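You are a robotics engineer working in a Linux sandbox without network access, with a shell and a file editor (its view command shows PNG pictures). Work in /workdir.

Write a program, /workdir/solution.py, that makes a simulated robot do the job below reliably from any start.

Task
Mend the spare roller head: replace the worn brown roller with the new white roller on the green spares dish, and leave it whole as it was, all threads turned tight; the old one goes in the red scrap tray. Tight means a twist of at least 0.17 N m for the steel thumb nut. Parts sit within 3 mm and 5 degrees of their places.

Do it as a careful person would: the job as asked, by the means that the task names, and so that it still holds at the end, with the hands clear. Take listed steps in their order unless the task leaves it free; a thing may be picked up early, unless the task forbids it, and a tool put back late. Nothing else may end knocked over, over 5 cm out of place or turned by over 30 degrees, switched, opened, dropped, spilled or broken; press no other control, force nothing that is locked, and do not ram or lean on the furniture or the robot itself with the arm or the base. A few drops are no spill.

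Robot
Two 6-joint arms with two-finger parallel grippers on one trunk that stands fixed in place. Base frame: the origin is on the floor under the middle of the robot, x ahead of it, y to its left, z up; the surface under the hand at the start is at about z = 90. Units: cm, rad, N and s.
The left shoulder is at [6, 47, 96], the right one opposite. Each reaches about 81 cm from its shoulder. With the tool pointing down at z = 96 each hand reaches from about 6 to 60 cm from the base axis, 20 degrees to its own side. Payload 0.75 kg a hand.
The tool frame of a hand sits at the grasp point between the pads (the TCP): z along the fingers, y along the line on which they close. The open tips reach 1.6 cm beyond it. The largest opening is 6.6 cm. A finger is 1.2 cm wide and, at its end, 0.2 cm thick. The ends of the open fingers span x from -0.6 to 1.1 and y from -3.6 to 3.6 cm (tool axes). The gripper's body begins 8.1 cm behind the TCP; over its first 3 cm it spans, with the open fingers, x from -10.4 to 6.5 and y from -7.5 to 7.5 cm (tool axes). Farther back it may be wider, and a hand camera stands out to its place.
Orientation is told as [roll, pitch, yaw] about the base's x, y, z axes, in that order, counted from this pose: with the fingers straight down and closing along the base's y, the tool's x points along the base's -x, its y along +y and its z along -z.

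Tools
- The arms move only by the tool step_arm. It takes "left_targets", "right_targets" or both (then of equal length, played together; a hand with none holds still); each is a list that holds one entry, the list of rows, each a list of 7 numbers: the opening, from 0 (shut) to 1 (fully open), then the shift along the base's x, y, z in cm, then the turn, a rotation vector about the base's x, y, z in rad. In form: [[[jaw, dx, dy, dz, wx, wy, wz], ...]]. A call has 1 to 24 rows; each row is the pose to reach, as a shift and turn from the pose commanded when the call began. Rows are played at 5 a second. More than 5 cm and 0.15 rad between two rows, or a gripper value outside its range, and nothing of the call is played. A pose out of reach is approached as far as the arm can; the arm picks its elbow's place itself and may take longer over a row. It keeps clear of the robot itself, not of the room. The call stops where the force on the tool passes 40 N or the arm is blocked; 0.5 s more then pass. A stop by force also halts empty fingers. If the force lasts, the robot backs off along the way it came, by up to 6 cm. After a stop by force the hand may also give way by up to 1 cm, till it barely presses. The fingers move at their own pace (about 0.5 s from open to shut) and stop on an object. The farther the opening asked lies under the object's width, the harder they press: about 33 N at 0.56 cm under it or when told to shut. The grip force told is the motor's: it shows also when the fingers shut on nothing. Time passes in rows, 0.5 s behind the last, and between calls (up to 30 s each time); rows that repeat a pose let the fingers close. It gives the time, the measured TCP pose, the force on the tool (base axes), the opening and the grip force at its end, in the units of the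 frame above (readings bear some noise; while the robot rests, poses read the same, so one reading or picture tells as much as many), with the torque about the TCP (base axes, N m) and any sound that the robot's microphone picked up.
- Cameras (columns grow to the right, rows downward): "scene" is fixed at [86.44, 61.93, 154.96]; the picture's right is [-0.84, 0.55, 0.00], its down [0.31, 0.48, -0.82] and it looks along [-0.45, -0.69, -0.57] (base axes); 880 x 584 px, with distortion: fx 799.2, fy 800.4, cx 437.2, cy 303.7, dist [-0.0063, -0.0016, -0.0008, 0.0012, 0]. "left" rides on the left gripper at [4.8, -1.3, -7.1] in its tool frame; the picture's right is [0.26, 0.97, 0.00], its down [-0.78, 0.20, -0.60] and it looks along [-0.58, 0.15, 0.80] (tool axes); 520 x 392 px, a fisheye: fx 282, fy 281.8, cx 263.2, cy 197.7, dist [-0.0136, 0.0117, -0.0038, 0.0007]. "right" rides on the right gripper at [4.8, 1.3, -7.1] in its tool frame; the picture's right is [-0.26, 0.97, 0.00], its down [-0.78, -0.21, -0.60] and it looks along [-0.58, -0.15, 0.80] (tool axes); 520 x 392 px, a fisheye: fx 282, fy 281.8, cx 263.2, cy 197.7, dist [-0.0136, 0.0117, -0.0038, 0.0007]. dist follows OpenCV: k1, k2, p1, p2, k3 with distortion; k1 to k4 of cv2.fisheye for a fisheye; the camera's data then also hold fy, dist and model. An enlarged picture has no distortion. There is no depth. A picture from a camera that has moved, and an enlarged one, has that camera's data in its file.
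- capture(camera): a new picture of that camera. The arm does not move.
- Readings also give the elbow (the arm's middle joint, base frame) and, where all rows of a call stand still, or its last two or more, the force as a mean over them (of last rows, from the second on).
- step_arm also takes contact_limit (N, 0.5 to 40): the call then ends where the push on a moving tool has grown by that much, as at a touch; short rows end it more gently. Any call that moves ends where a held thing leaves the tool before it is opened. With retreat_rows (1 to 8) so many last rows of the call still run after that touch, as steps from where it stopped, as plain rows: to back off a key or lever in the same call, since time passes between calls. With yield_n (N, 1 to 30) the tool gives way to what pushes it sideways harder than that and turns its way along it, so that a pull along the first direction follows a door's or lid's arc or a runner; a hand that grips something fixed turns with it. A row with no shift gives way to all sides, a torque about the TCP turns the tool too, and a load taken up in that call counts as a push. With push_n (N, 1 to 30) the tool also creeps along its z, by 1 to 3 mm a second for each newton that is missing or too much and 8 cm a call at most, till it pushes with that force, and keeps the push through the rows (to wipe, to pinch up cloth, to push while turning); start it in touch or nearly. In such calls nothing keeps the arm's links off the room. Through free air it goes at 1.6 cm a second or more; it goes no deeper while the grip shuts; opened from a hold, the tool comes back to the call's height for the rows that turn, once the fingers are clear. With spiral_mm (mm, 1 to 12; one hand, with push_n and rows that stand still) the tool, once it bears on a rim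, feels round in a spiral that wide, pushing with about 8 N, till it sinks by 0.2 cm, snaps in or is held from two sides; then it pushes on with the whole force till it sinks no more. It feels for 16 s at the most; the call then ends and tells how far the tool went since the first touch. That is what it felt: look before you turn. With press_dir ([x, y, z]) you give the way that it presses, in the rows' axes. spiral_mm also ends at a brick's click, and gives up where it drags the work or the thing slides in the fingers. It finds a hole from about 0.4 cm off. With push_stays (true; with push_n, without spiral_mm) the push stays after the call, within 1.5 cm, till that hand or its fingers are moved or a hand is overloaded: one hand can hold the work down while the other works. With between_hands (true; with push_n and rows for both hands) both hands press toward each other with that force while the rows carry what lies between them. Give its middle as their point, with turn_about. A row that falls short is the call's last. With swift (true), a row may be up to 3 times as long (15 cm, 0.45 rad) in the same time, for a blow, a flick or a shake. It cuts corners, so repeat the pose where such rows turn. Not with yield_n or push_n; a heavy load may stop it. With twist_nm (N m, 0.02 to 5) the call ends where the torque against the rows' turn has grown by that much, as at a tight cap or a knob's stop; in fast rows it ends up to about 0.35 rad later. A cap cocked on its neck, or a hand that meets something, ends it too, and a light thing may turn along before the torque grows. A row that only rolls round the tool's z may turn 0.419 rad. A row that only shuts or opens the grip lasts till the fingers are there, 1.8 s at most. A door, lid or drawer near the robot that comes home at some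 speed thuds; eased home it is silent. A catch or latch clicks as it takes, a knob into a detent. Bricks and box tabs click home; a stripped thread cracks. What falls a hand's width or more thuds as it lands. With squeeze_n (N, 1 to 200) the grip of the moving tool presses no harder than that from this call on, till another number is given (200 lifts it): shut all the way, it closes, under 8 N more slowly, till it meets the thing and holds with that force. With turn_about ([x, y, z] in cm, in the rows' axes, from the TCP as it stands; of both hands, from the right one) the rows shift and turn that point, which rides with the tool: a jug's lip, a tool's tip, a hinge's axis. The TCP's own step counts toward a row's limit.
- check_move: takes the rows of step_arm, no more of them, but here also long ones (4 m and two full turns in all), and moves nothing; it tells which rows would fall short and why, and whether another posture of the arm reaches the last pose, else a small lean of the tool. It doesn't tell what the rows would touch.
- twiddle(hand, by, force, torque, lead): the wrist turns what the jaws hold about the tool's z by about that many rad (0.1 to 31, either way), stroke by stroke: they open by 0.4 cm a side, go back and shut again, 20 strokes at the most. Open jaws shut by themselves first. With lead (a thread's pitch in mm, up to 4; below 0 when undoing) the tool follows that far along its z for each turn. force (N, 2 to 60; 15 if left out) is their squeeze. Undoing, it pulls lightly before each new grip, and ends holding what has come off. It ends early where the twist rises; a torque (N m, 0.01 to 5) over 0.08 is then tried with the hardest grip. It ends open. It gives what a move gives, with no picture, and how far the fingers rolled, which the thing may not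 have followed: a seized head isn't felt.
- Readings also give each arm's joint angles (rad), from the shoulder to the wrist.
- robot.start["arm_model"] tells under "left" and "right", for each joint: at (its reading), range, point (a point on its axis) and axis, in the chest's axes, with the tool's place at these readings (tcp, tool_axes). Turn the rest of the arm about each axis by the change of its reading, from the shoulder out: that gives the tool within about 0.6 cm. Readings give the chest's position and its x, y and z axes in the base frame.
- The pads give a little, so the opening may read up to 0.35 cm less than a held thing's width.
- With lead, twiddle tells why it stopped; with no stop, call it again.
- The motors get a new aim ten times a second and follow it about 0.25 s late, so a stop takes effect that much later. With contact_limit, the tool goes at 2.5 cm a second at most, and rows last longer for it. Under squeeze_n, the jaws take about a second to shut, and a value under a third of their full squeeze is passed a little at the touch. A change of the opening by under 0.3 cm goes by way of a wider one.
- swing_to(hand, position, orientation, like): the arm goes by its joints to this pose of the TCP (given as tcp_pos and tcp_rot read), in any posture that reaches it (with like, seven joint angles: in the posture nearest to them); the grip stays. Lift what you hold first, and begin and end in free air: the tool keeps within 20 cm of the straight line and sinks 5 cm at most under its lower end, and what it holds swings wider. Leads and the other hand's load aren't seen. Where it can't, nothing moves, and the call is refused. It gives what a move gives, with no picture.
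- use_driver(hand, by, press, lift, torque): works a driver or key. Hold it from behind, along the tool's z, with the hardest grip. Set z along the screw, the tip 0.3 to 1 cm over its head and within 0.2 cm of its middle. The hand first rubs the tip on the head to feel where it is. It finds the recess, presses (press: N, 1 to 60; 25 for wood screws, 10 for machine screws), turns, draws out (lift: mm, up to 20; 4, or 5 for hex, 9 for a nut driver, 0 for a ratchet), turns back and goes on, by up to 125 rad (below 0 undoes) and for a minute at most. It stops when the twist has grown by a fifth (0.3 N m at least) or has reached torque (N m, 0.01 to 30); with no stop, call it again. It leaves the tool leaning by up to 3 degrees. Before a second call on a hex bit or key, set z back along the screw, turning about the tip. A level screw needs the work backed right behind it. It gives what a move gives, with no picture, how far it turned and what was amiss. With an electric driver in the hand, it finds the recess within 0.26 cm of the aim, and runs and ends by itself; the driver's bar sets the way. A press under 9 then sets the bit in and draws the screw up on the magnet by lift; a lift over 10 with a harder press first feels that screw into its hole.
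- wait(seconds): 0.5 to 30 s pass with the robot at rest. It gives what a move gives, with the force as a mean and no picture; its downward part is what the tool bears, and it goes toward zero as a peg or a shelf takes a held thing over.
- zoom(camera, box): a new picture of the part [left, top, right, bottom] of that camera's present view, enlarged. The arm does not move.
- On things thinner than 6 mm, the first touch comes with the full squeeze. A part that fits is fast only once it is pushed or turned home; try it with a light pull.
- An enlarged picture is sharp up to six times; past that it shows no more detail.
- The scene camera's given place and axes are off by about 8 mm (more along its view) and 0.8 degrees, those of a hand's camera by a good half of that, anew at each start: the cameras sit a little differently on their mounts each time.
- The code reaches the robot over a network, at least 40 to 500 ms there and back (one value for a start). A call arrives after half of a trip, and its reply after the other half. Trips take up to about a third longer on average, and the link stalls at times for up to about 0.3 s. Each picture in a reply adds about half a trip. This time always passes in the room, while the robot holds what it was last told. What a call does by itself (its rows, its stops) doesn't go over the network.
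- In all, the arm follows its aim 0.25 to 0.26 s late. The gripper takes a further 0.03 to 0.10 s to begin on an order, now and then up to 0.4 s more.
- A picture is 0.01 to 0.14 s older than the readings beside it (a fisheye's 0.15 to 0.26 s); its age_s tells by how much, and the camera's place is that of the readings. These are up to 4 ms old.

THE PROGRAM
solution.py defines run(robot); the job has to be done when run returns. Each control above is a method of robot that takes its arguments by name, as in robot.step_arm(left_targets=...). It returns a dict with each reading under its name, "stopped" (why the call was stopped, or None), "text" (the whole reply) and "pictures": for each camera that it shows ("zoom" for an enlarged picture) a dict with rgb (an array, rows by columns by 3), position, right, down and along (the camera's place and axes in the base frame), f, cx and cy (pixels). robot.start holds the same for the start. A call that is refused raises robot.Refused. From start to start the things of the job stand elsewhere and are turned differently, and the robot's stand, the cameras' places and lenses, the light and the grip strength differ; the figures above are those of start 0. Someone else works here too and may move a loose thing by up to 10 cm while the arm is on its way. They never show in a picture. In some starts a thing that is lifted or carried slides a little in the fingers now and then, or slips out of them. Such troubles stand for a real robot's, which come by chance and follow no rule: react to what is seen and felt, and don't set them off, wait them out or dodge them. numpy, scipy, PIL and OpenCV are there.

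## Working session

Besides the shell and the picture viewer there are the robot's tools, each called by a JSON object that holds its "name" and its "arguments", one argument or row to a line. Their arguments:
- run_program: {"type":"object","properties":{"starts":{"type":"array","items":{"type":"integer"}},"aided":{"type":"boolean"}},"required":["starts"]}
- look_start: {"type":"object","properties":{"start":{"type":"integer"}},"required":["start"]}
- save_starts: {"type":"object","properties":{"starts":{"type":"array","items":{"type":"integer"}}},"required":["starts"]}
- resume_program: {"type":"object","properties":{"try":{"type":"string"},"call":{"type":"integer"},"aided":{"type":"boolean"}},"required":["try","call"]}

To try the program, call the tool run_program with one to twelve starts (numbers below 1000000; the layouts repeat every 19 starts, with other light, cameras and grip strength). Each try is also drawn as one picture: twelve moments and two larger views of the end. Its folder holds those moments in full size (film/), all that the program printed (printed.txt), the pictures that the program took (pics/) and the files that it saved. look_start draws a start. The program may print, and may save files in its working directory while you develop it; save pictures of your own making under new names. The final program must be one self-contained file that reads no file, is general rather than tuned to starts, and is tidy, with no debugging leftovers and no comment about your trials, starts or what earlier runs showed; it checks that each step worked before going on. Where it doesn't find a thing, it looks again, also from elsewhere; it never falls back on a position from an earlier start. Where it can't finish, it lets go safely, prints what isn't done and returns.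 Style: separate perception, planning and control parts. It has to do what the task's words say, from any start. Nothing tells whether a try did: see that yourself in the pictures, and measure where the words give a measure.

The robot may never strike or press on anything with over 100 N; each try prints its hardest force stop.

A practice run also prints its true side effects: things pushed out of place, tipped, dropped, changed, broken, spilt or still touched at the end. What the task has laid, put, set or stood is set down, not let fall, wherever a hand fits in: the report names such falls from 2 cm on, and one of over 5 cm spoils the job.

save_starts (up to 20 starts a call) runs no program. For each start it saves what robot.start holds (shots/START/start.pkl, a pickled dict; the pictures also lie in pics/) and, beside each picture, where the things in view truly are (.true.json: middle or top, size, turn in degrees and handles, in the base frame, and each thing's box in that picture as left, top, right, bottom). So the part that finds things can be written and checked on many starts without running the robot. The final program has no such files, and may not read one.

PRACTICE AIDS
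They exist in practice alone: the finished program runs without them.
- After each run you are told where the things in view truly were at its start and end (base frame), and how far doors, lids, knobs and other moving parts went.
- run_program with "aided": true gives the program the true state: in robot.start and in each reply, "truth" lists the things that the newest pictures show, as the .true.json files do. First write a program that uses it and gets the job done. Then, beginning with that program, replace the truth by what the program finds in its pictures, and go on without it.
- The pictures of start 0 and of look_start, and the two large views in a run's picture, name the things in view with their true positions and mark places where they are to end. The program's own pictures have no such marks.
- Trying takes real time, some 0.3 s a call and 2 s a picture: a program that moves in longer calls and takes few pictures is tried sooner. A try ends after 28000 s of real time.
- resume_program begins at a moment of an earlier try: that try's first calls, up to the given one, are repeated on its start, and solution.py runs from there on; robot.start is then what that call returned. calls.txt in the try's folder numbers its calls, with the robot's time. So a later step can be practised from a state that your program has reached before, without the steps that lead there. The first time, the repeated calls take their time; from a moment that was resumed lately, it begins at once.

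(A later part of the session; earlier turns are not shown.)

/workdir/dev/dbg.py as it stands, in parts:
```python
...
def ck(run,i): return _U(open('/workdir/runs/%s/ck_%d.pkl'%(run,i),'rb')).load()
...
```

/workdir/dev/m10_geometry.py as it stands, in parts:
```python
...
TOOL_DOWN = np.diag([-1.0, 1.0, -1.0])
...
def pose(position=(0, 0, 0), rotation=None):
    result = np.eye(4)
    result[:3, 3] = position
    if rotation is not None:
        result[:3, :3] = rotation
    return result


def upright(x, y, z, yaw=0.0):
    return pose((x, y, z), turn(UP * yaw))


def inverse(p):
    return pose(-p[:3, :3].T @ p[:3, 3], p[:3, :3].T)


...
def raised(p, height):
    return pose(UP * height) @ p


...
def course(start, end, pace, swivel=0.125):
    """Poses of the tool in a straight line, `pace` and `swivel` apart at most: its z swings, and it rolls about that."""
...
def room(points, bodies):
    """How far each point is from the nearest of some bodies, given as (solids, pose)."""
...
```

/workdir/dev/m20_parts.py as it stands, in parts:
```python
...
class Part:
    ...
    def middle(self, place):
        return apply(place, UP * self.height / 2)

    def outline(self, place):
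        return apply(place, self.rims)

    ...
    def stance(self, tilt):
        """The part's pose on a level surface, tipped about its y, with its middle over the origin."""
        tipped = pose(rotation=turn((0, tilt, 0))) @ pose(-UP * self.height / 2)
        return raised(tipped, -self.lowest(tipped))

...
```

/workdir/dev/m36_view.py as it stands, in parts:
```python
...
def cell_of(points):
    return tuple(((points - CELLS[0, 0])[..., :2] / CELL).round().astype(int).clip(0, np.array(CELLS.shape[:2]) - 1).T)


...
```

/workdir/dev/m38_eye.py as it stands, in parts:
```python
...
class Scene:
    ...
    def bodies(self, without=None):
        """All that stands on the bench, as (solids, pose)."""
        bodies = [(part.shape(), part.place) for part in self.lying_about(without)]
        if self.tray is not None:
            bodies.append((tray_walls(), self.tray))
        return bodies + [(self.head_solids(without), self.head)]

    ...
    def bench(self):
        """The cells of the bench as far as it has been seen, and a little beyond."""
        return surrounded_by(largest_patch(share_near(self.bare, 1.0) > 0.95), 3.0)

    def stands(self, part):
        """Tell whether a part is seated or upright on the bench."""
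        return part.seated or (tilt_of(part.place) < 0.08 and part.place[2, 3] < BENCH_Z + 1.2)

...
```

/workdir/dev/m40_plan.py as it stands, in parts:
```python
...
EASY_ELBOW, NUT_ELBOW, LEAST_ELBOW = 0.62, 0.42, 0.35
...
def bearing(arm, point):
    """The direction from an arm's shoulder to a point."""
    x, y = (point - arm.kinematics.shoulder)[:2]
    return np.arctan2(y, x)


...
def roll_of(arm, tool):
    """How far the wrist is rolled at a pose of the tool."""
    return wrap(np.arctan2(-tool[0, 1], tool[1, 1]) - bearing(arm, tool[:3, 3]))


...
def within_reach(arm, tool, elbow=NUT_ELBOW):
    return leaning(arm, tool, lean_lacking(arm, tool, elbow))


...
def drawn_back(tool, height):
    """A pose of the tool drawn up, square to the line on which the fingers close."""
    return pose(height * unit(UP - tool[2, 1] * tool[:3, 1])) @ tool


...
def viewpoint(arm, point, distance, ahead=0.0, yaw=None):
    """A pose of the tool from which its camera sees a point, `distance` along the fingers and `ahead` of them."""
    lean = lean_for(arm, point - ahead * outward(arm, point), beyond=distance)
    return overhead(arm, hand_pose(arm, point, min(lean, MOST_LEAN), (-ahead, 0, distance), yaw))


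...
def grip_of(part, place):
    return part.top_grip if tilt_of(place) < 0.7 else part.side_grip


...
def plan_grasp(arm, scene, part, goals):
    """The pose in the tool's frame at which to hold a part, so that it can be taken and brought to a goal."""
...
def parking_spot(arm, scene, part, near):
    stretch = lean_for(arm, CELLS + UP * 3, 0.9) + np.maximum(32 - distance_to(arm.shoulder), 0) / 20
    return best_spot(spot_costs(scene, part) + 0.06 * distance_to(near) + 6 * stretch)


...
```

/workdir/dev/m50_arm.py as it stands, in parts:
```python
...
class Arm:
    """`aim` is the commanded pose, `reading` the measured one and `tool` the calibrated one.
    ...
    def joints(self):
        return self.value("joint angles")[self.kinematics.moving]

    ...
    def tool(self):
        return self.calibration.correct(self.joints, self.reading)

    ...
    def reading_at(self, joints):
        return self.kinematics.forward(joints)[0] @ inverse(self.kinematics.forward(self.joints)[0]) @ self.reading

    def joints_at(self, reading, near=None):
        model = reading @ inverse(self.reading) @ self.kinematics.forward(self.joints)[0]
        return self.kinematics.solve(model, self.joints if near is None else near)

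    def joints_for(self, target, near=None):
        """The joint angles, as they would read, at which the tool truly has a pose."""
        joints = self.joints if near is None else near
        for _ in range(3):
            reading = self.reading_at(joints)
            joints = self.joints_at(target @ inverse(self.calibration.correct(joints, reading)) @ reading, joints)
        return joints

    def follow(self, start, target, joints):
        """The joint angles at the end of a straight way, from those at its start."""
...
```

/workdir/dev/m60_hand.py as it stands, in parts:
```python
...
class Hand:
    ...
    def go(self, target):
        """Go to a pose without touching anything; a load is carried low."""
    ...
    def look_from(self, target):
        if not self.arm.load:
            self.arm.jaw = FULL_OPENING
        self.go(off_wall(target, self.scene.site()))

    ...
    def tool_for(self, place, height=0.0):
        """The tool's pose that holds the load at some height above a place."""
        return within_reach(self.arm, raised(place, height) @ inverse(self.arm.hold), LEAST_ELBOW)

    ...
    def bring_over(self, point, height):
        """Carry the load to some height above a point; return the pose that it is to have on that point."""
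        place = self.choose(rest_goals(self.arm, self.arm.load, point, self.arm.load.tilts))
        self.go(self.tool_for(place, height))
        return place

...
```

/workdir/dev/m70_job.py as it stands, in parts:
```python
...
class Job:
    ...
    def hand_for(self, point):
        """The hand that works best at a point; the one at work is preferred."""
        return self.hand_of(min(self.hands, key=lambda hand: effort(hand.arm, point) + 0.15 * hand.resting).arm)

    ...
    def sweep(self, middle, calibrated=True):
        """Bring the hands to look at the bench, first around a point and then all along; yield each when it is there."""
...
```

```bash
cd /workdir/dev; cat > t16.py <<'E'
exec(open('dbg.py').read())
import time,collections,copy
rng=np.random.default_rng(int(sys.argv[1]))
def setj(arm,j):
    rd=arm.reading_at(j); L=arm.link.readings; s=arm.side; full=np.array(L[s+'_joint angles']); full[arm.kinematics.moving]=j
    L[s+'_joint angles']=full; L[s+'_tcp_pos']=rd[:3,3]; L[s+'_tcp_rot']=Rotation.from_matrix(rd[:3,:3]@TOOL_DOWN).as_euler('xyz'); arm.aim=rd
ST=collections.Counter(); BAD=[]
def travel(self,*targets,pace=3.5,free=True):
    j=self.joints; worst=0; ST['travel']+=1
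    for start,t in zip((self.tool,*targets),targets):
        k=j
        try: j=self.follow(start,t,j)
        except Setback:
            ST['guard']+=1; BAD.append((self.side,start[:3,3].round(),start[:3,2].round(2),round(roll_of(self,start),2),t[:3,3].round(),t[:3,2].round(2),round(roll_of(self,t),2),k.round(2))); raise
        for st in course(start,t,5,0.3):
            k=self.joints_for(st,k)
            if k[2]<0.3: worst=max(worst,1)
            if k[4]>2.19 or abs(k[5])>3.1: worst=max(worst,2)
    ST['limit%d'%worst]+=1
    if worst==2: BAD.append(('limit',self.side,self.tool[:3,3].round(),t[:3,3].round(),t[:3,2].round(2),j.round(2)))
    setj(self,j)
Arm.travel=travel
def swing(self,t):
    j=self.joints.copy(); j[:]=(bearing(self,t[:3,3]),0.3,1.2,0,1.6,roll_of(self,t)); setj(self,self.joints_at(t,j)); self.aim_known=True
Arm.swing=swing
runs=['031_start%d'%s for s in range(19,31) if s!=27]
res=collections.defaultdict(list); t0=time.time()
while time.time()-t0<float(sys.argv[2]):
    run=rng.choice(runs); job=ck(run,6); scene=job.scene
    for a in job.arms: a.calibration.lessons=max(a.calibration.lessons,1); a.link.readings[a.side+'_gripper_width']=2.4
    part=[scene.nuts[0],scene.plate,scene.new,scene.cover][rng.choice(4,p=[.45,.2,.25,.1])]
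    for _ in range(100):
        p=scene.head[:3,3]+(rng.uniform(-8,17),rng.uniform(-22,22),0)
        tilt=rng.choice(part.tilts[1:] or (0,)); place=pose(p)@upright(0,0,0,rng.uniform(0,7))@part.stance(tilt)@upright(0,0,0,rng.uniform(0,7))
        if room(part.outline(place),scene.bodies(part)).min()>0.05 and scene.bench()[cell_of(p)]: break
    gap=room(part.outline(place),scene.bodies(part)).min()
    part.place=place; n=0; tt=time.time(); out='ok'
    try:
        while n==0 or not scene.stands(part):
            n+=1
            if n>6: out='loop'; break
            hand=job.hand_for(part.place[:3,3]); arm=hand.arm
            hand.look_from(viewpoint(arm,part.middle(part.place),7,2.0))
            hold=plan_grasp(arm,scene,part,()); tool=part.place@inverse(hold)
            hand.go(within_reach(arm,drawn_back(tool,3))); arm.travel(tool)
            arm.link.readings[arm.side+'_gripper_width']=arm.held_width=grip_of(part,part.place)[1]
            arm.load,arm.hold,part.place=part,hold,None
            arm.travel(within_reach(arm,raised(tool,1.3),LEAST_ELBOW))
            pl=hand.bring_over(parking_spot(arm,scene,part,arm.tool[:3,3]),2.0); arm.travel(hand.tool_for(pl))
            arm.load,part.place=None,pl
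            if rng.random()<0.3:
                for h,_ in zip(job.sweep(pl[:3,3]),range(int(rng.integers(1,14)))): pass
    except Setback as e: out=str(e)
    res[part.name,round(tilt,1)].append(n if out=='ok' else 'X')
    if out!='ok': print(run,part.name,round(tilt,2),(p-scene.head[:3,3]).round(1),'gap %.1f'%gap,n,out)
    ST['maxt']=max(ST['maxt'],time.time()-tt)
for k in sorted(res): print(k,collections.Counter(res[k]))
print(ST)
for b in BAD[:14]: print(*b)
E
(python3 t16.py 1 200 > /tmp/o1 2>&1 & python3 t16.py 2 200 > /tmp/o2 2>&1; wait); cat /tmp/o1 /tmp/o2 | sed 's/np.float64//g' | cut -c1-200
```

```text
031_start20 new roller 1.57 [ 7.8 13.7  0. ] gap 0.8 7 loop
031_start28 new roller 1.57 [  7.2 -20.5   0. ] gap 0.6 1 the right arm cannot reach its aim
031_start26 thumb nut 1.57 [-3.9  9.7  0. ] gap 1.7 7 loop
031_start26 thumb nut 3.14 [ 7.7 13.3  0. ] gap 1.7 7 loop
031_start23 cover 0 [ 15.8 -12.    0. ] gap 5.4 1 the right arm cannot reach its aim
031_start26 thumb nut 3.14 [-2.3 12.   0. ] gap 3.9 7 loop
031_start28 thumb nut 3.14 [-3.5 -9.3  0. ] gap 1.4 7 loop
031_start23 new roller 1.57 [  2.2 -15.5   0. ] gap 1.0 7 loop
031_start19 thumb nut 3.14 [ 15.8 -12.8   0. ] gap 6.7 7 loop
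031_start21 thumb nut 1.57 [  9.6 -13.3   0. ] gap 2.5 7 loop
031_start21 thumb nut 1.57 [-2.9 -8.7  0. ] gap 0.9 7 loop
031_start21 new roller 1.57 [ 11.2 -11.7   0. ] gap 2.4 7 loop
031_start30 thumb nut 1.57 [13.7 -7.5  0. ] gap 5.6 1 the hand cannot get at the thumb nut
031_start26 thumb nut 3.14 [16.9  6.2  0. ] gap 5.4 7 loop
031_start28 thumb nut 1.57 [  3.9 -11.4   0. ] gap 3.7 7 loop
031_start19 new roller 1.57 [ -1.9 -16.    0. ] gap 1.1 7 loop
031_start19 thumb nut 3.14 [ -2.2 -21.4   0. ] gap 0.3 7 loop
031_start23 thumb nut 1.57 [ 6.7 19.   0. ] gap 0.3 7 loop
031_start28 new roller 1.57 [ 14.1 -18.2   0. ] gap 3.9 1 the hand cannot get at the new roller
031_start29 new roller 1.57 [12.2 -2.6  0. ] gap 5.2 7 loop
031_start28 new roller 1.57 [7.  6.5 0. ] gap 1.4 7 loop
('cover', np.int64(0)) Counter({1: 14, 'X': 1})
('new roller', (1.6)) Counter({2: 11, 'X': 8, 1: 5, 3: 1})
('rotor plate', (1.0)) Counter({1: 4, 2: 3})
('rotor plate', (2.6)) Counter({2: 8, 3: 6})
('rotor plate', (3.1)) Counter({3: 11})
('thumb nut', (1.6)) Counter({2: 11, 'X': 6, 3: 5, 1: 5, 4: 1, 5: 1})
('thumb nut', (3.1)) Counter({3: 18, 'X': 6, 4: 5, 2: 1, 5: 1})
Counter({'travel': 3039, 'limit0': 3036, 'maxt': 4.128987789154053, 'guard': 2, 'limit1': 1})
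right [ 45. -24. 103.] [ 0.72  0.41 -0.56] -0.01 [ 45. -24. 112.] [ 0.02  0.01 -1.  ] -0.38 [ 0.54 -0.14  2.14 -3.05 -0.17  3.05]
right [53. -9. 96.] [-0.26  0.65 -0.72] 1.31 [54. -8. 92.] [-0.29  0.63 -0.72] 1.32 [ 0.47  1.22  0.03  0.79  1.72 -1.4 ]
031_start26 thumb nut 3.14 [-0.  18.7  0. ] gap 1.2 7 loop
031_start19 cover 0 [ 16.1 -12.    0. ] gap 4.4 1 the hand cannot get at the cover
031_start28 thumb nut 1.57 [ 3.  -8.7  0. ] gap 0.7 7 loop
031_start24 new roller 1.57 [14.6 16.1  0. ] gap 3.2 7 loop
031_start21 new roller 1.57 [12.6  2.1  0. ] gap 0.3 7 loop
031_start28 new roller 1.57 [ 10.3 -10.3   0. ] gap 4.8 1 the left arm cannot reach its aim
031_start22 new roller 1.57 [12.9 -6.7  0. ] gap 5.3 7 loop
031_start28 thumb nut 1.57 [3.1 9.2 0. ] gap 1.4 7 loop
031_start28 new roller 1.57 [5.8 5.8 0. ] gap 0.1 7 loop
031_start28 thumb nut 3.14 [-6.6 -1.2  0. ] gap 0.9 7 loop
031_start28 thumb nut 1.57 [ 10.2 -17.3   0. ] gap 2.0 1 the right arm cannot reach its aim
031_start28 thumb nut 3.14 [17.  -8.5  0. ] gap 5.5 7 loop
031_start30 thumb nut 1.57 [-5.9  3.3  0. ] gap 0.1 1 the hand cannot get at the thumb nut
031_start22 new roller 1.57 [ 11.8 -20.2   0. ] gap 0.7 7 loop
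031_start30 new roller 1.57 [ 7.3 19.   0. ] gap 1.6 7 loop
031_start28 new roller 1.57 [11.2  1.8  0. ] gap 4.4 7 loop
031_start20 new roller 1.57 [11.1 -5.8  0. ] gap 0.7 7 loop
031_start26 thumb nut 3.14 [15.5 11.1  0. ] gap 2.6 7 loop
031_start20 cover 0 [ 14.3 -17.2   0. ] gap 1.5 1 the hand cannot get at the cover
031_start19 new roller 1.57 [11.7  4.8  0. ] gap 0.8 7 loop
031_start25 thumb nut 3.14 [ 2.1 15.7  0. ] gap 2.3 7 loop
031_start30 new roller 1.57 [ 9.3 10.4  0. ] gap 3.6 7 loop
031_start20 thumb nut 1.57 [14.1 -4.2  0. ] gap 0.3 7 loop
031_start25 rotor plate 2.57 [ 8.1 -1.4  0. ] gap 0.7 1 the hand cannot get at the rotor plate
031_start20 new roller 1.57 [  6.3 -15.9   0. ] gap 1.4 7 loop
031_start30 rotor plate 3.14 [13.9 -0.3  0. ] gap 5.0 1 the left arm cannot reach its aim
031_start28 thumb nut 1.57 [ 1.6 10.1  0. ] gap 2.3 7 loop
031_start21 new roller 1.57 [15.4  9.4  0. ] gap 0.2 7 loop
031_start19 thumb nut 3.14 [ 3.1 10.8  0. ] gap 2.8 7 loop
031_start19 new roller 1.57 [  2.8 -16.6   0. ] gap 1.1 7 loop
031_start25 thumb nut 1.57 [ 1.8 16.   0. ] gap 2.0 7 loop
031_start30 new roller 1.57 [ 16.2 -21.    0. ] gap 6.4 1 the hand cannot get at the new roller
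031_start22 new roller 1.57 [ 9.2 16.7  0. ] gap 1.8 7 loop
031_start22 thumb nut 3.14 [ 12.3 -18.4   0. ] gap 0.3 1 the right arm cannot reach its aim
031_start19 new roller 1.57 [14.5  0.4  0. ] gap 1.4 7 loop
031_start19 thumb nut 1.57 [  6.4 -16.4   0. ] gap 2.7 7 loop
('cover', np.int64(0)) Counter({1: 21, 'X': 2})
('new roller', (1.6)) Counter({'X': 17, 1: 6, 3: 4, 2: 4, 5: 1})
('rotor plate', (1.0)) Counter({1: 7, 2: 2})
('rotor plate', (2.6)) Counter({3: 4, 'X': 1, 2: 1})
('rotor plate', (3.1)) Counter({3: 4, 'X': 1})
('thumb nut', (1.6)) Counter({'X': 8, 2: 8, 1: 5, 3: 3, 6: 2, 4: 1, 5: 1})
('thumb nut', (3.1)) Counter({'X': 7, 3: 7, 4: 6, 2: 3})
Counter({'travel': 2968, 'limit0': 2958, 'limit1': 6, 'maxt': 4.078758955001831, 'guard': 4})
left [57.  5. 92.] [ 0.31 -0.22 -0.92] -2.37 [57.  5. 93.] [ 0.38 -0.28 -0.88] -2.4 [ 0.71  1.22  0.03 -0.06  1.54 -2.33]
right [57. -3. 96.] [ 0.68 -0.07 -0.73] 2.24 [57. -2. 92.] [ 0.62 -0.12 -0.77] 2.23 [ 0.89  1.22  0.03 -0.61  1.43 -2.11]
left [62. 16. 95.] [ 0.04 -0.69 -0.72] 2.18 [62. 16. 92.] [ 0.07 -0.7  -0.71] 2.18 [0.33 1.22 0.03 0.68 1.63 2.13]
right [ 56.  -9. 103.] [-0.12  0.72 -0.68] 1.15 [56. -9. 95.] [-0.16  0.69 -0.71] 1.15 [ 0.42  1.09  0.07  0.81  1.66 -1.2 ]
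```

```bash
cd /workdir/dev; sed -e "s/^import time,collections,copy/import time,collections,copy\nLOGS=[]\ndef say(*a): LOGS.append(a)/" -e "s/    part.place=place; n=0;/    LOGS.clear(); part.place=place; n=0;/" -e "s/^    ST\['maxt'\]/    if out=='loop': [print('    ',*l) for l in [l for l in LOGS if 'route' not in l[0]][:9]]\n    ST['maxt']/" t16.py > t17.py; python3 t17.py 1 30 2>&1 | sed 's/np.float64//g' | cut -c1-160 | head -50
```

```text
031_start20 new roller 1.57 [ 7.8 13.7  0. ] gap 0.8 7 loop
        grasp new roller left cost 6.65 roll -0.27 lean 0.29 crowd 1.21 strain 0.34
        spot cost 0.21 [40.4 26.8 90. ]
        release cost 5.05 roll -0.25 tilt 1.57
        grasp new roller left cost 4.89 roll -0.26 lean 0.49 crowd 0.04 strain 0.53
        spot cost 0.10 [40.4 26.8 90. ]
        release cost 5.25 roll 0.01 tilt 1.57
        grasp new roller left cost 4.82 roll 0.01 lean 0.69 crowd 0.59 strain 0.69
        spot cost 0.10 [40.  26.8 90. ]
        release cost 5.79 roll 0.01 tilt 1.57
031_start28 new roller 1.57 [  7.2 -20.5   0. ] gap 0.6 1 the right arm cannot reach its aim
('cover', np.int64(0)) Counter({1: 3})
('new roller', (1.6)) Counter({2: 3, 'X': 2, 1: 1})
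('rotor plate', (1.0)) Counter({1: 2, 2: 1})
('rotor plate', (3.1)) Counter({3: 3})
('thumb nut', (1.6)) Counter({3: 2, 4: 1, 1: 1})
('thumb nut', (3.1)) Counter({3: 2, 4: 1})
Counter({'travel': 457, 'limit0': 456, 'maxt': 3.36690616607666, 'guard': 1})
right [ 45. -24. 103.] [ 0.72  0.41 -0.56] -0.01 [ 45. -24. 112.] [ 0.02  0.01 -1.  ] -0.38 [ 0.54 -0.14  2.14 -3.05 -0.17  3.05]
```

```bash
cd /workdir; ls; ls dev; wc -l dev/m*.py; cat dev/m40_plan.py
```

```text
__pycache__
dev
mont.py
pics
runs
shots
solution.py
start0
tab.py
v
__pycache__
base.py
build.sh
bundle.py
col.py
dbg.py
e1.py
e2.py
e3.py
e4.py
ed.py
fing.pkl
fing.py
fing2.py
fr1.py
fr2.py
geo.py
head1.py
head2.pkl
head2.py
kin1.py
m10_geometry.py
m20_parts.py
m30_fit.py
m35_find.py
m36_view.py
m38_eye.py
m40_plan.py
m50_arm.py
m60_hand.py
m70_job.py
mont.py
old1
old2
old3
old4
old_arm.txt
old_common.txt
sc1.py
sc2.py
sc3.py
sv.py
sv2.py
sv3.py
sv4.py
t1.py
t10.py
t11.py
t12.py
t13.py
t14.py
t15.py
t16.py
t17.py
t2.py
t3.py
t4.py
t5.py
t6.py
t7.py
t8.py
t9.py
x1.py
x2.py
x3.py
x4.py
x5.py
x6.py
x7.py
x8.py
x9.py
x_common.py
x_drop.py
x_roll.py
x_short.py
x_t.py
   236 dev/m10_geometry.py
   191 dev/m20_parts.py
   181 dev/m30_fit.py
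    68 dev/m35_find.py
   216 dev/m36_view.py
   213 dev/m38_eye.py
   291 dev/m40_plan.py
   330 dev/m50_arm.py
   374 dev/m60_hand.py
   262 dev/m70_job.py
    13 dev/mont.py
  2375 total


# ======================================================================================
# Planning: from where to look, which hand takes a part and how, and where it is put
# ======================================================================================

SAFE_Z, CARRY_HEIGHT = BENCH_Z + 13.2, 2.0
EASY_ELBOW, NUT_ELBOW, LEAST_ELBOW = 0.62, 0.42, 0.35
MOST_LEAN, MOST_TWIST = 0.8, 2.6


def bearing(arm, point):
    """The direction from an arm's shoulder to a point."""
    x, y = (point - arm.kinematics.shoulder)[:2]
    return np.arctan2(y, x)


def outward(arm, point):
    return turn(UP * bearing(arm, point))[:, 0]


def roll_of(arm, tool):
    """How far the wrist is rolled at a pose of the tool."""
    return wrap(np.arctan2(-tool[0, 1], tool[1, 1]) - bearing(arm, tool[:3, 3]))


def twist_to(arm, tool):
    """How far the hand must turn about the vertical to get to a pose, the way round that the wrist allows."""
    return sum(sign * (roll_of(arm, end) + bearing(arm, end[:3, 3])) for sign, end in ((1, tool), (-1, arm.tool)))


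def lean_for(arm, points, elbow=EASY_ELBOW, beyond=0.0):
    """How far the fingers must point outward, to be `beyond` short of some points with the elbow so bent."""
    length, reach = arm.kinematics.hand_length + beyond, arm.kinematics.span * np.cos(elbow / 2)
    offset = points - arm.shoulder
    distance = np.linalg.norm(offset, axis=-1)
    share = (distance ** 2 + length ** 2 - reach ** 2) / (2 * length * distance)
    return np.maximum(np.arcsin(offset[..., 2] / distance) + np.arcsin(share.clip(-1, 1)), 0)


def leaning(arm, tool, lean):
    """A pose of the tool tipped about its origin, the fingers away from the shoulder."""
    return shifted(tool, np.r_[0, 0, 0, lean * np.cross(outward(arm, tool[:3, 3]), UP)])


def lean_lacking(arm, tool, elbow):
    needed = lean_for(arm, tool[:3, 3], elbow)
    wrist = apply(tool, -UP * arm.kinematics.hand_length)
    if np.linalg.norm(wrist - arm.shoulder) < arm.kinematics.span * np.cos(elbow / 2):
        return 0.0
    return max(needed - np.arctan2(tool[:3, 2] @ outward(arm, tool[:3, 3]), -tool[2, 2]), 0.0)


def within_reach(arm, tool, elbow=NUT_ELBOW):
    return leaning(arm, tool, lean_lacking(arm, tool, elbow))


def overhead(arm, tool):
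    """The pose above a pose at which the hand and its load clear all things."""
    return within_reach(arm, raised(tool, max(SAFE_Z - tool[2, 3], 0)), 0.5)


def drawn_back(tool, height):
    """A pose of the tool drawn up, square to the line on which the fingers close."""
    return pose(height * unit(UP - tool[2, 1] * tool[:3, 1])) @ tool


def off_wall(tool, site):
    """A pose of the tool, moved towards the robot until the hand is clear of the side wall."""
    while room(apply(tool, hand_outline(FULL_OPENING)), [side_wall(site)]).min() < 3:
        tool = pose((-1, 0, 0)) @ tool
    return tool


def high_route(arm, target):
    """Poses that lead a hand up, across above all things, and down to a target."""
    route = [overhead(arm, arm.tool)] if arm.tool[2, 3] < SAFE_Z - 0.5 else []
    if abs(twist_to(arm, target)) > MOST_TWIST:
        route.append(overhead(arm, hand_pose(arm, (arm.tool + target)[:3, 3] / 2)))
    return route + ([overhead(arm, target)] if target[2, 3] < SAFE_Z - 0.3 else []) + [target]


def relief(scene):
    """For each cell, the height above which a hand and its load pass safely."""
    heights = BENCH_Z + np.where(share_near(scene.bare, 2.0) > 0.97, CARRY_HEIGHT, 4.3)
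    for part in scene.lying_about():
        near = distance_to(part.middle(part.place)) < part.radius + 2.5
        heights[near] = np.maximum(heights[near], part.outline(part.place)[:, 2].max() + 1.8)
    heights[room(CELLS + UP, [(head_shape()[:1], scene.head)]) < 2.0] = BENCH_Z + 10.4
    return heights


def low_route(arm, scene, target):
    """Poses that lead a hand with its load straight to a target, no higher than the things on the way ask for."""
    outline, floor = np.concatenate([hand_outline(arm.opening), arm.load.outline(arm.hold)]), relief(scene)
    steps = [arm.tool, *course(arm.tool, raised(target, (arm.tool - target)[2, 3]), 1.0)]
    rises = np.array([(floor[cell_of(points)] - points[:, 2]).max() for points in (apply(s, outline) for s in steps)])
    index = np.arange(len(steps))
    rises = (rises - 2.0 * np.maximum(abs(index - index[:, None]) - 1, 0)).max(1)
    corners = cv2.approxPolyDP(np.c_[index, rises].astype(np.float32), 0.3, False)[:, 0]
    say('   low route', corners.round(1).tolist())
    return [within_reach(arm, raised(steps[int(k)], rise), 0.5) for k, rise in corners] + [target]


def hand_pose(arm, point, lean=0.0, tool_point=(0, 0, 0), yaw=None):
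    """The fingers down with `tool_point` at `point`; without a yaw, the wrist is not rolled."""
    yaw = bearing(arm, point) if yaw is None else yaw
    return leaning(arm, pose(point, turn(UP * yaw) @ TOOL_DOWN), lean) @ inverse(pose(tool_point))


def viewpoint(arm, point, distance, ahead=0.0, yaw=None):
    """A pose of the tool from which its camera sees a point, `distance` along the fingers and `ahead` of them."""
    lean = lean_for(arm, point - ahead * outward(arm, point), beyond=distance)
    return overhead(arm, hand_pose(arm, point, min(lean, MOST_LEAN), (-ahead, 0, distance), yaw))


def lookout_points(head, middle):
    """Points of the bench to look at: first one, then a grid along the head's line, the nearest first."""
    grid = [np.array([head[0] + (6 if k % 2 else -5), head[1] + 11 * k, BENCH_Z]) for k in range(-6, 6)]
    grid = sorted((point for point in grid if -46 < point[1] < 58), key=lambda point: np.linalg.norm(point - middle))
    return [np.array([*middle[:2], BENCH_Z])] + grid


def can_look_at(arm, point):
    return lean_for(arm, point, beyond=22) < MOST_LEAN and np.linalg.norm((point - arm.shoulder)[:2]) > 24


def lookout(arm, point):
    return viewpoint(arm, point, 22, yaw=0.3 * bearing(arm, point))


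def rest_pose(arm):
    return pose((26, 0.7 * arm.kinematics.shoulder[1], BENCH_Z + 25), TOOL_DOWN)


def backdrops(arm, view):
    """Poses at which the camera sees the fingers against bare bench."""
    score = share_near(view.bare, 7) - lean_for(arm, CELLS)
    return [viewpoint(arm, point, 13, ahead=7) for point in peaks(score, 0.2, 7, 4)]


def cheapest(options, quick_cost, slow_cost):
    """The least sum of two costs, and its option; the slow cost is worked out only while it can matter."""
    best = np.inf, None
    for cost, option in sorted(((quick_cost(option), option) for option in options), key=lambda item: item[0]):
        if cost >= best[0]:
            break
        best = min(best, (cost + slow_cost(option), option), key=lambda item: item[0])
    return best


def strain(arm, tool, elbow):
    """A cost for a pose of the tool: a stretched arm, a leaning hand, a wrist rolled or bent far."""
    lean, roll = np.arccos(-tool[2, 2].clip(-1, 1)), abs(roll_of(arm, tool))
    inward = -tool[:3, 2] @ outward(arm, tool[:3, 3])
    excess = lean_lacking(arm, tool, elbow) + max(inward - 0.25, 0) + max(roll - 2.5, 0) + max(lean - 0.9, 0)
    return 30 * excess + lean + 0.15 * roll


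def crowding(tool, opening, bodies):
    """A cost for a pose of the tool at which the hand comes close to the bench or to some bodies."""
    outline = hand_outline(opening)
    points, behind = apply(tool, outline), -outline[:, 2]
    wanted, needed = np.minimum(0.9 + 0.25 * behind, 1.6), (0.15 + 0.2 * behind).clip(0, 1.2)
    space = np.minimum(room(points, bodies), points[:, 2] - BENCH_Z + 0.3)
    return 2 * max((wanted - space).max(), 0) + 20 * max((needed - space).max(), 0)


class Goal:
    """A place that a part is to reach, a cost for it, and how far above it the hand must still be steady."""

    def __init__(self, place, cost=0.0, rise=1.0, spins=False):
        self.place, self.cost, self.rise, self.spins = place, cost, rise, spins

    def place_for(self, hold):
        """The place; if the part may spin about its axis there, then so that the fingers close along its y."""
        return self.place @ upright(0, 0, 0, np.arctan2(*hold[1, :2])) if self.spins else self.place


def elbow_for(part):
    return NUT_ELBOW if isinstance(part, Nut) else EASY_ELBOW


def opening_for(width):
    return min(width + 1.8, FULL_OPENING)


def seat_goals(scene, part):
    """The part on its seat: turned as it was, or else as its symmetry allows."""
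    step = part.turn_period or np.pi / 12
    return [Goal(scene.head @ part.seat @ upright(0, 0, 0, yaw), 2.0 * bool(part.turn_period and yaw),
                 part.entry_z + 0.3 - part.seat_z) for yaw in np.arange(0, 2 * np.pi - 0.01, step)]


def rest_goals(arm, part, point, tilts=(0,)):
    """The part put down at a point, as upright as may be; if it lies, then with its top towards the arm."""
    goals = []
    for tilt in {*tilts, *np.negative(tilts)}:
        for stance in turned(part.stance(tilt), 2 * np.pi, np.pi / 12):
            away = max(stance[:3, 2] @ outward(arm, point), 0)
            goals.append(Goal(pose(point) @ stance, 3 * abs(tilt) + away, spins=True))
    return goals


def plan_release(arm, bodies, part, hold, opening, goals):
    """The cost of the best goal for a part that is held so, and the part's place at that goal."""
    back, elbow = inverse(hold), elbow_for(part)
    cost, goal = cheapest(goals, lambda goal: goal.cost + strain(arm, raised(goal.place_for(hold) @ back, goal.rise), elbow),
                          lambda goal: crowding(goal.place_for(hold) @ back, opening, bodies))
    return cost, goal.place_for(hold)


def grip_of(part, place):
    return part.top_grip if tilt_of(place) < 0.7 else part.side_grip


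def grasp_poses(part, place):
    """Poses of the tool, the fingers more or less down, that close across a part's axis."""
    axis, tilt = place[:3, 2], tilt_of(place)
    frame, yaws = turn(UP * np.arctan2(axis[1], axis[0])) @ turn((0, tilt, 0)), np.arange(24) * np.pi / 12
    if isinstance(part, Cover):
        frame, yaws = place[:3, :3], (-np.pi / 2, np.pi / 2)
    leans = np.arange(0, MOST_LEAN, 0.04) if tilt < 0.05 else np.arange(-np.pi, np.pi, np.pi / 32)
    rotations = [frame @ turn(UP * yaw) @ turn((0, -lean, 0)) @ TOOL_DOWN for yaw in yaws for lean in leans]
    points = [apply(place, np.array([0, along, grip_of(part, place)[0]])) for along in part.grip_offsets]
    return [pose(point, rotation) @ pose(-PAD)
            for rotation in rotations if -rotation[2, 2] > np.cos(MOST_LEAN) for point in points]


def plan_grasp(arm, scene, part, goals):
    """The pose in the tool's frame at which to hold a part, so that it can be taken and brought to a goal."""
    place, bodies = scene.place_of(part), scene.obstacles(part)
    opening = opening_for(grip_of(part, place)[1])
    rise = part.entry_z + 0.5 - part.seat_z if part.seated else 1.0

    def cost_here(tool):
        askew = np.arccos(np.clip(-tool[:3, 2] @ place[:3, 2], -1, 1)) if tilt_of(place) > 0.05 else 0
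        off_centre = abs(apply(inverse(place) @ tool, PAD)[1])
        failures = sum(np.abs(tool - tried)[:3, :3].max() < 0.25 for tried in part.failed_grips)
        return (strain(arm, raised(tool, rise), elbow_for(part)) + 4 * askew + 3 * abs(tool[2, 1]) + 0.8 * off_centre
                + failures ** 2 / 4)

    def cost_further(tool):
        there = plan_release(arm, bodies, part, inverse(tool) @ place, opening, goals)[0] if goals else 0
        return crowding(tool, opening, bodies) + there

    cost, tool = cheapest(grasp_poses(part, place), cost_here, cost_further)
    say('   grasp', part.name, arm.side, tool is not None and 'cost %.2f roll %.2f lean %.2f crowd %.2f strain %.2f' % (cost, roll_of(arm, tool), np.arccos(-tool[2, 2].clip(-1, 1)), crowding(tool, opening, bodies), strain(arm, tool, LEAST_ELBOW)))
    if tool is None or crowding(tool, opening, bodies) > 8 or strain(arm, tool, LEAST_ELBOW) > 4:
        part.lost = True
        part.misses.append(part.middle(place))
        raise Setback(f"the hand cannot get at the {part.name}")
    return inverse(tool) @ place


def spot_costs(scene, part):
    """For each cell, a cost for putting a part down there: it wants bare bench and room on all sides."""
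    covered = 1 - share_near(scene.bare, part.radius + 1.5)
    space = room(CELLS + UP * 0.5, scene.bodies(part)) - part.radius
    cramped = np.maximum(3.5 - space, 0) ** 2 + 2 * (1 - share_near(scene.bare, part.radius + 6))
    return 20 * covered + cramped + 20 * ~scene.bench()


def best_spot(costs):
    say('   spot cost %.2f' % costs.min(), CELLS[np.unravel_index(costs.argmin(), costs.shape)])
    if costs.min() > 12:
        raise Setback("there is no free place on the bench")
    return CELLS[np.unravel_index(costs.argmin(), costs.shape)]


def parking_spot(arm, scene, part, near):
    stretch = lean_for(arm, CELLS + UP * 3, 0.9) + np.maximum(32 - distance_to(arm.shoulder), 0) / 20
    return best_spot(spot_costs(scene, part) + 0.06 * distance_to(near) + 6 * stretch)


def effort(arm, *points):
    """How hard it is for an arm to work at some points; one that has not worked yet counts a little more."""
    return max(lean_for(arm, point + UP * 2) for point in points) + 0.15 * (not arm.calibration.lessons)


def plan_carry(arms, scene, part, goal):
    """The arm that brings a part to a point; and, if it cannot well fetch it, the spot where the other leaves it."""
    start = part.middle(scene.place_of(part))
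    direct = min(arms, key=lambda arm: effort(arm, start, goal))
    first, second = (min(arms, key=lambda arm: effort(arm, point)) for point in (start, goal))
    if first is not second and effort(direct, start, goal) > 0.5:
        leans = np.maximum(lean_for(first, CELLS + UP * 3), lean_for(second, CELLS + UP * 3))
        costs = spot_costs(scene, part) + 10 * leans
        if costs.min() < 10 * effort(direct, start, goal):
            return second, best_spot(costs)
    return direct, None
```

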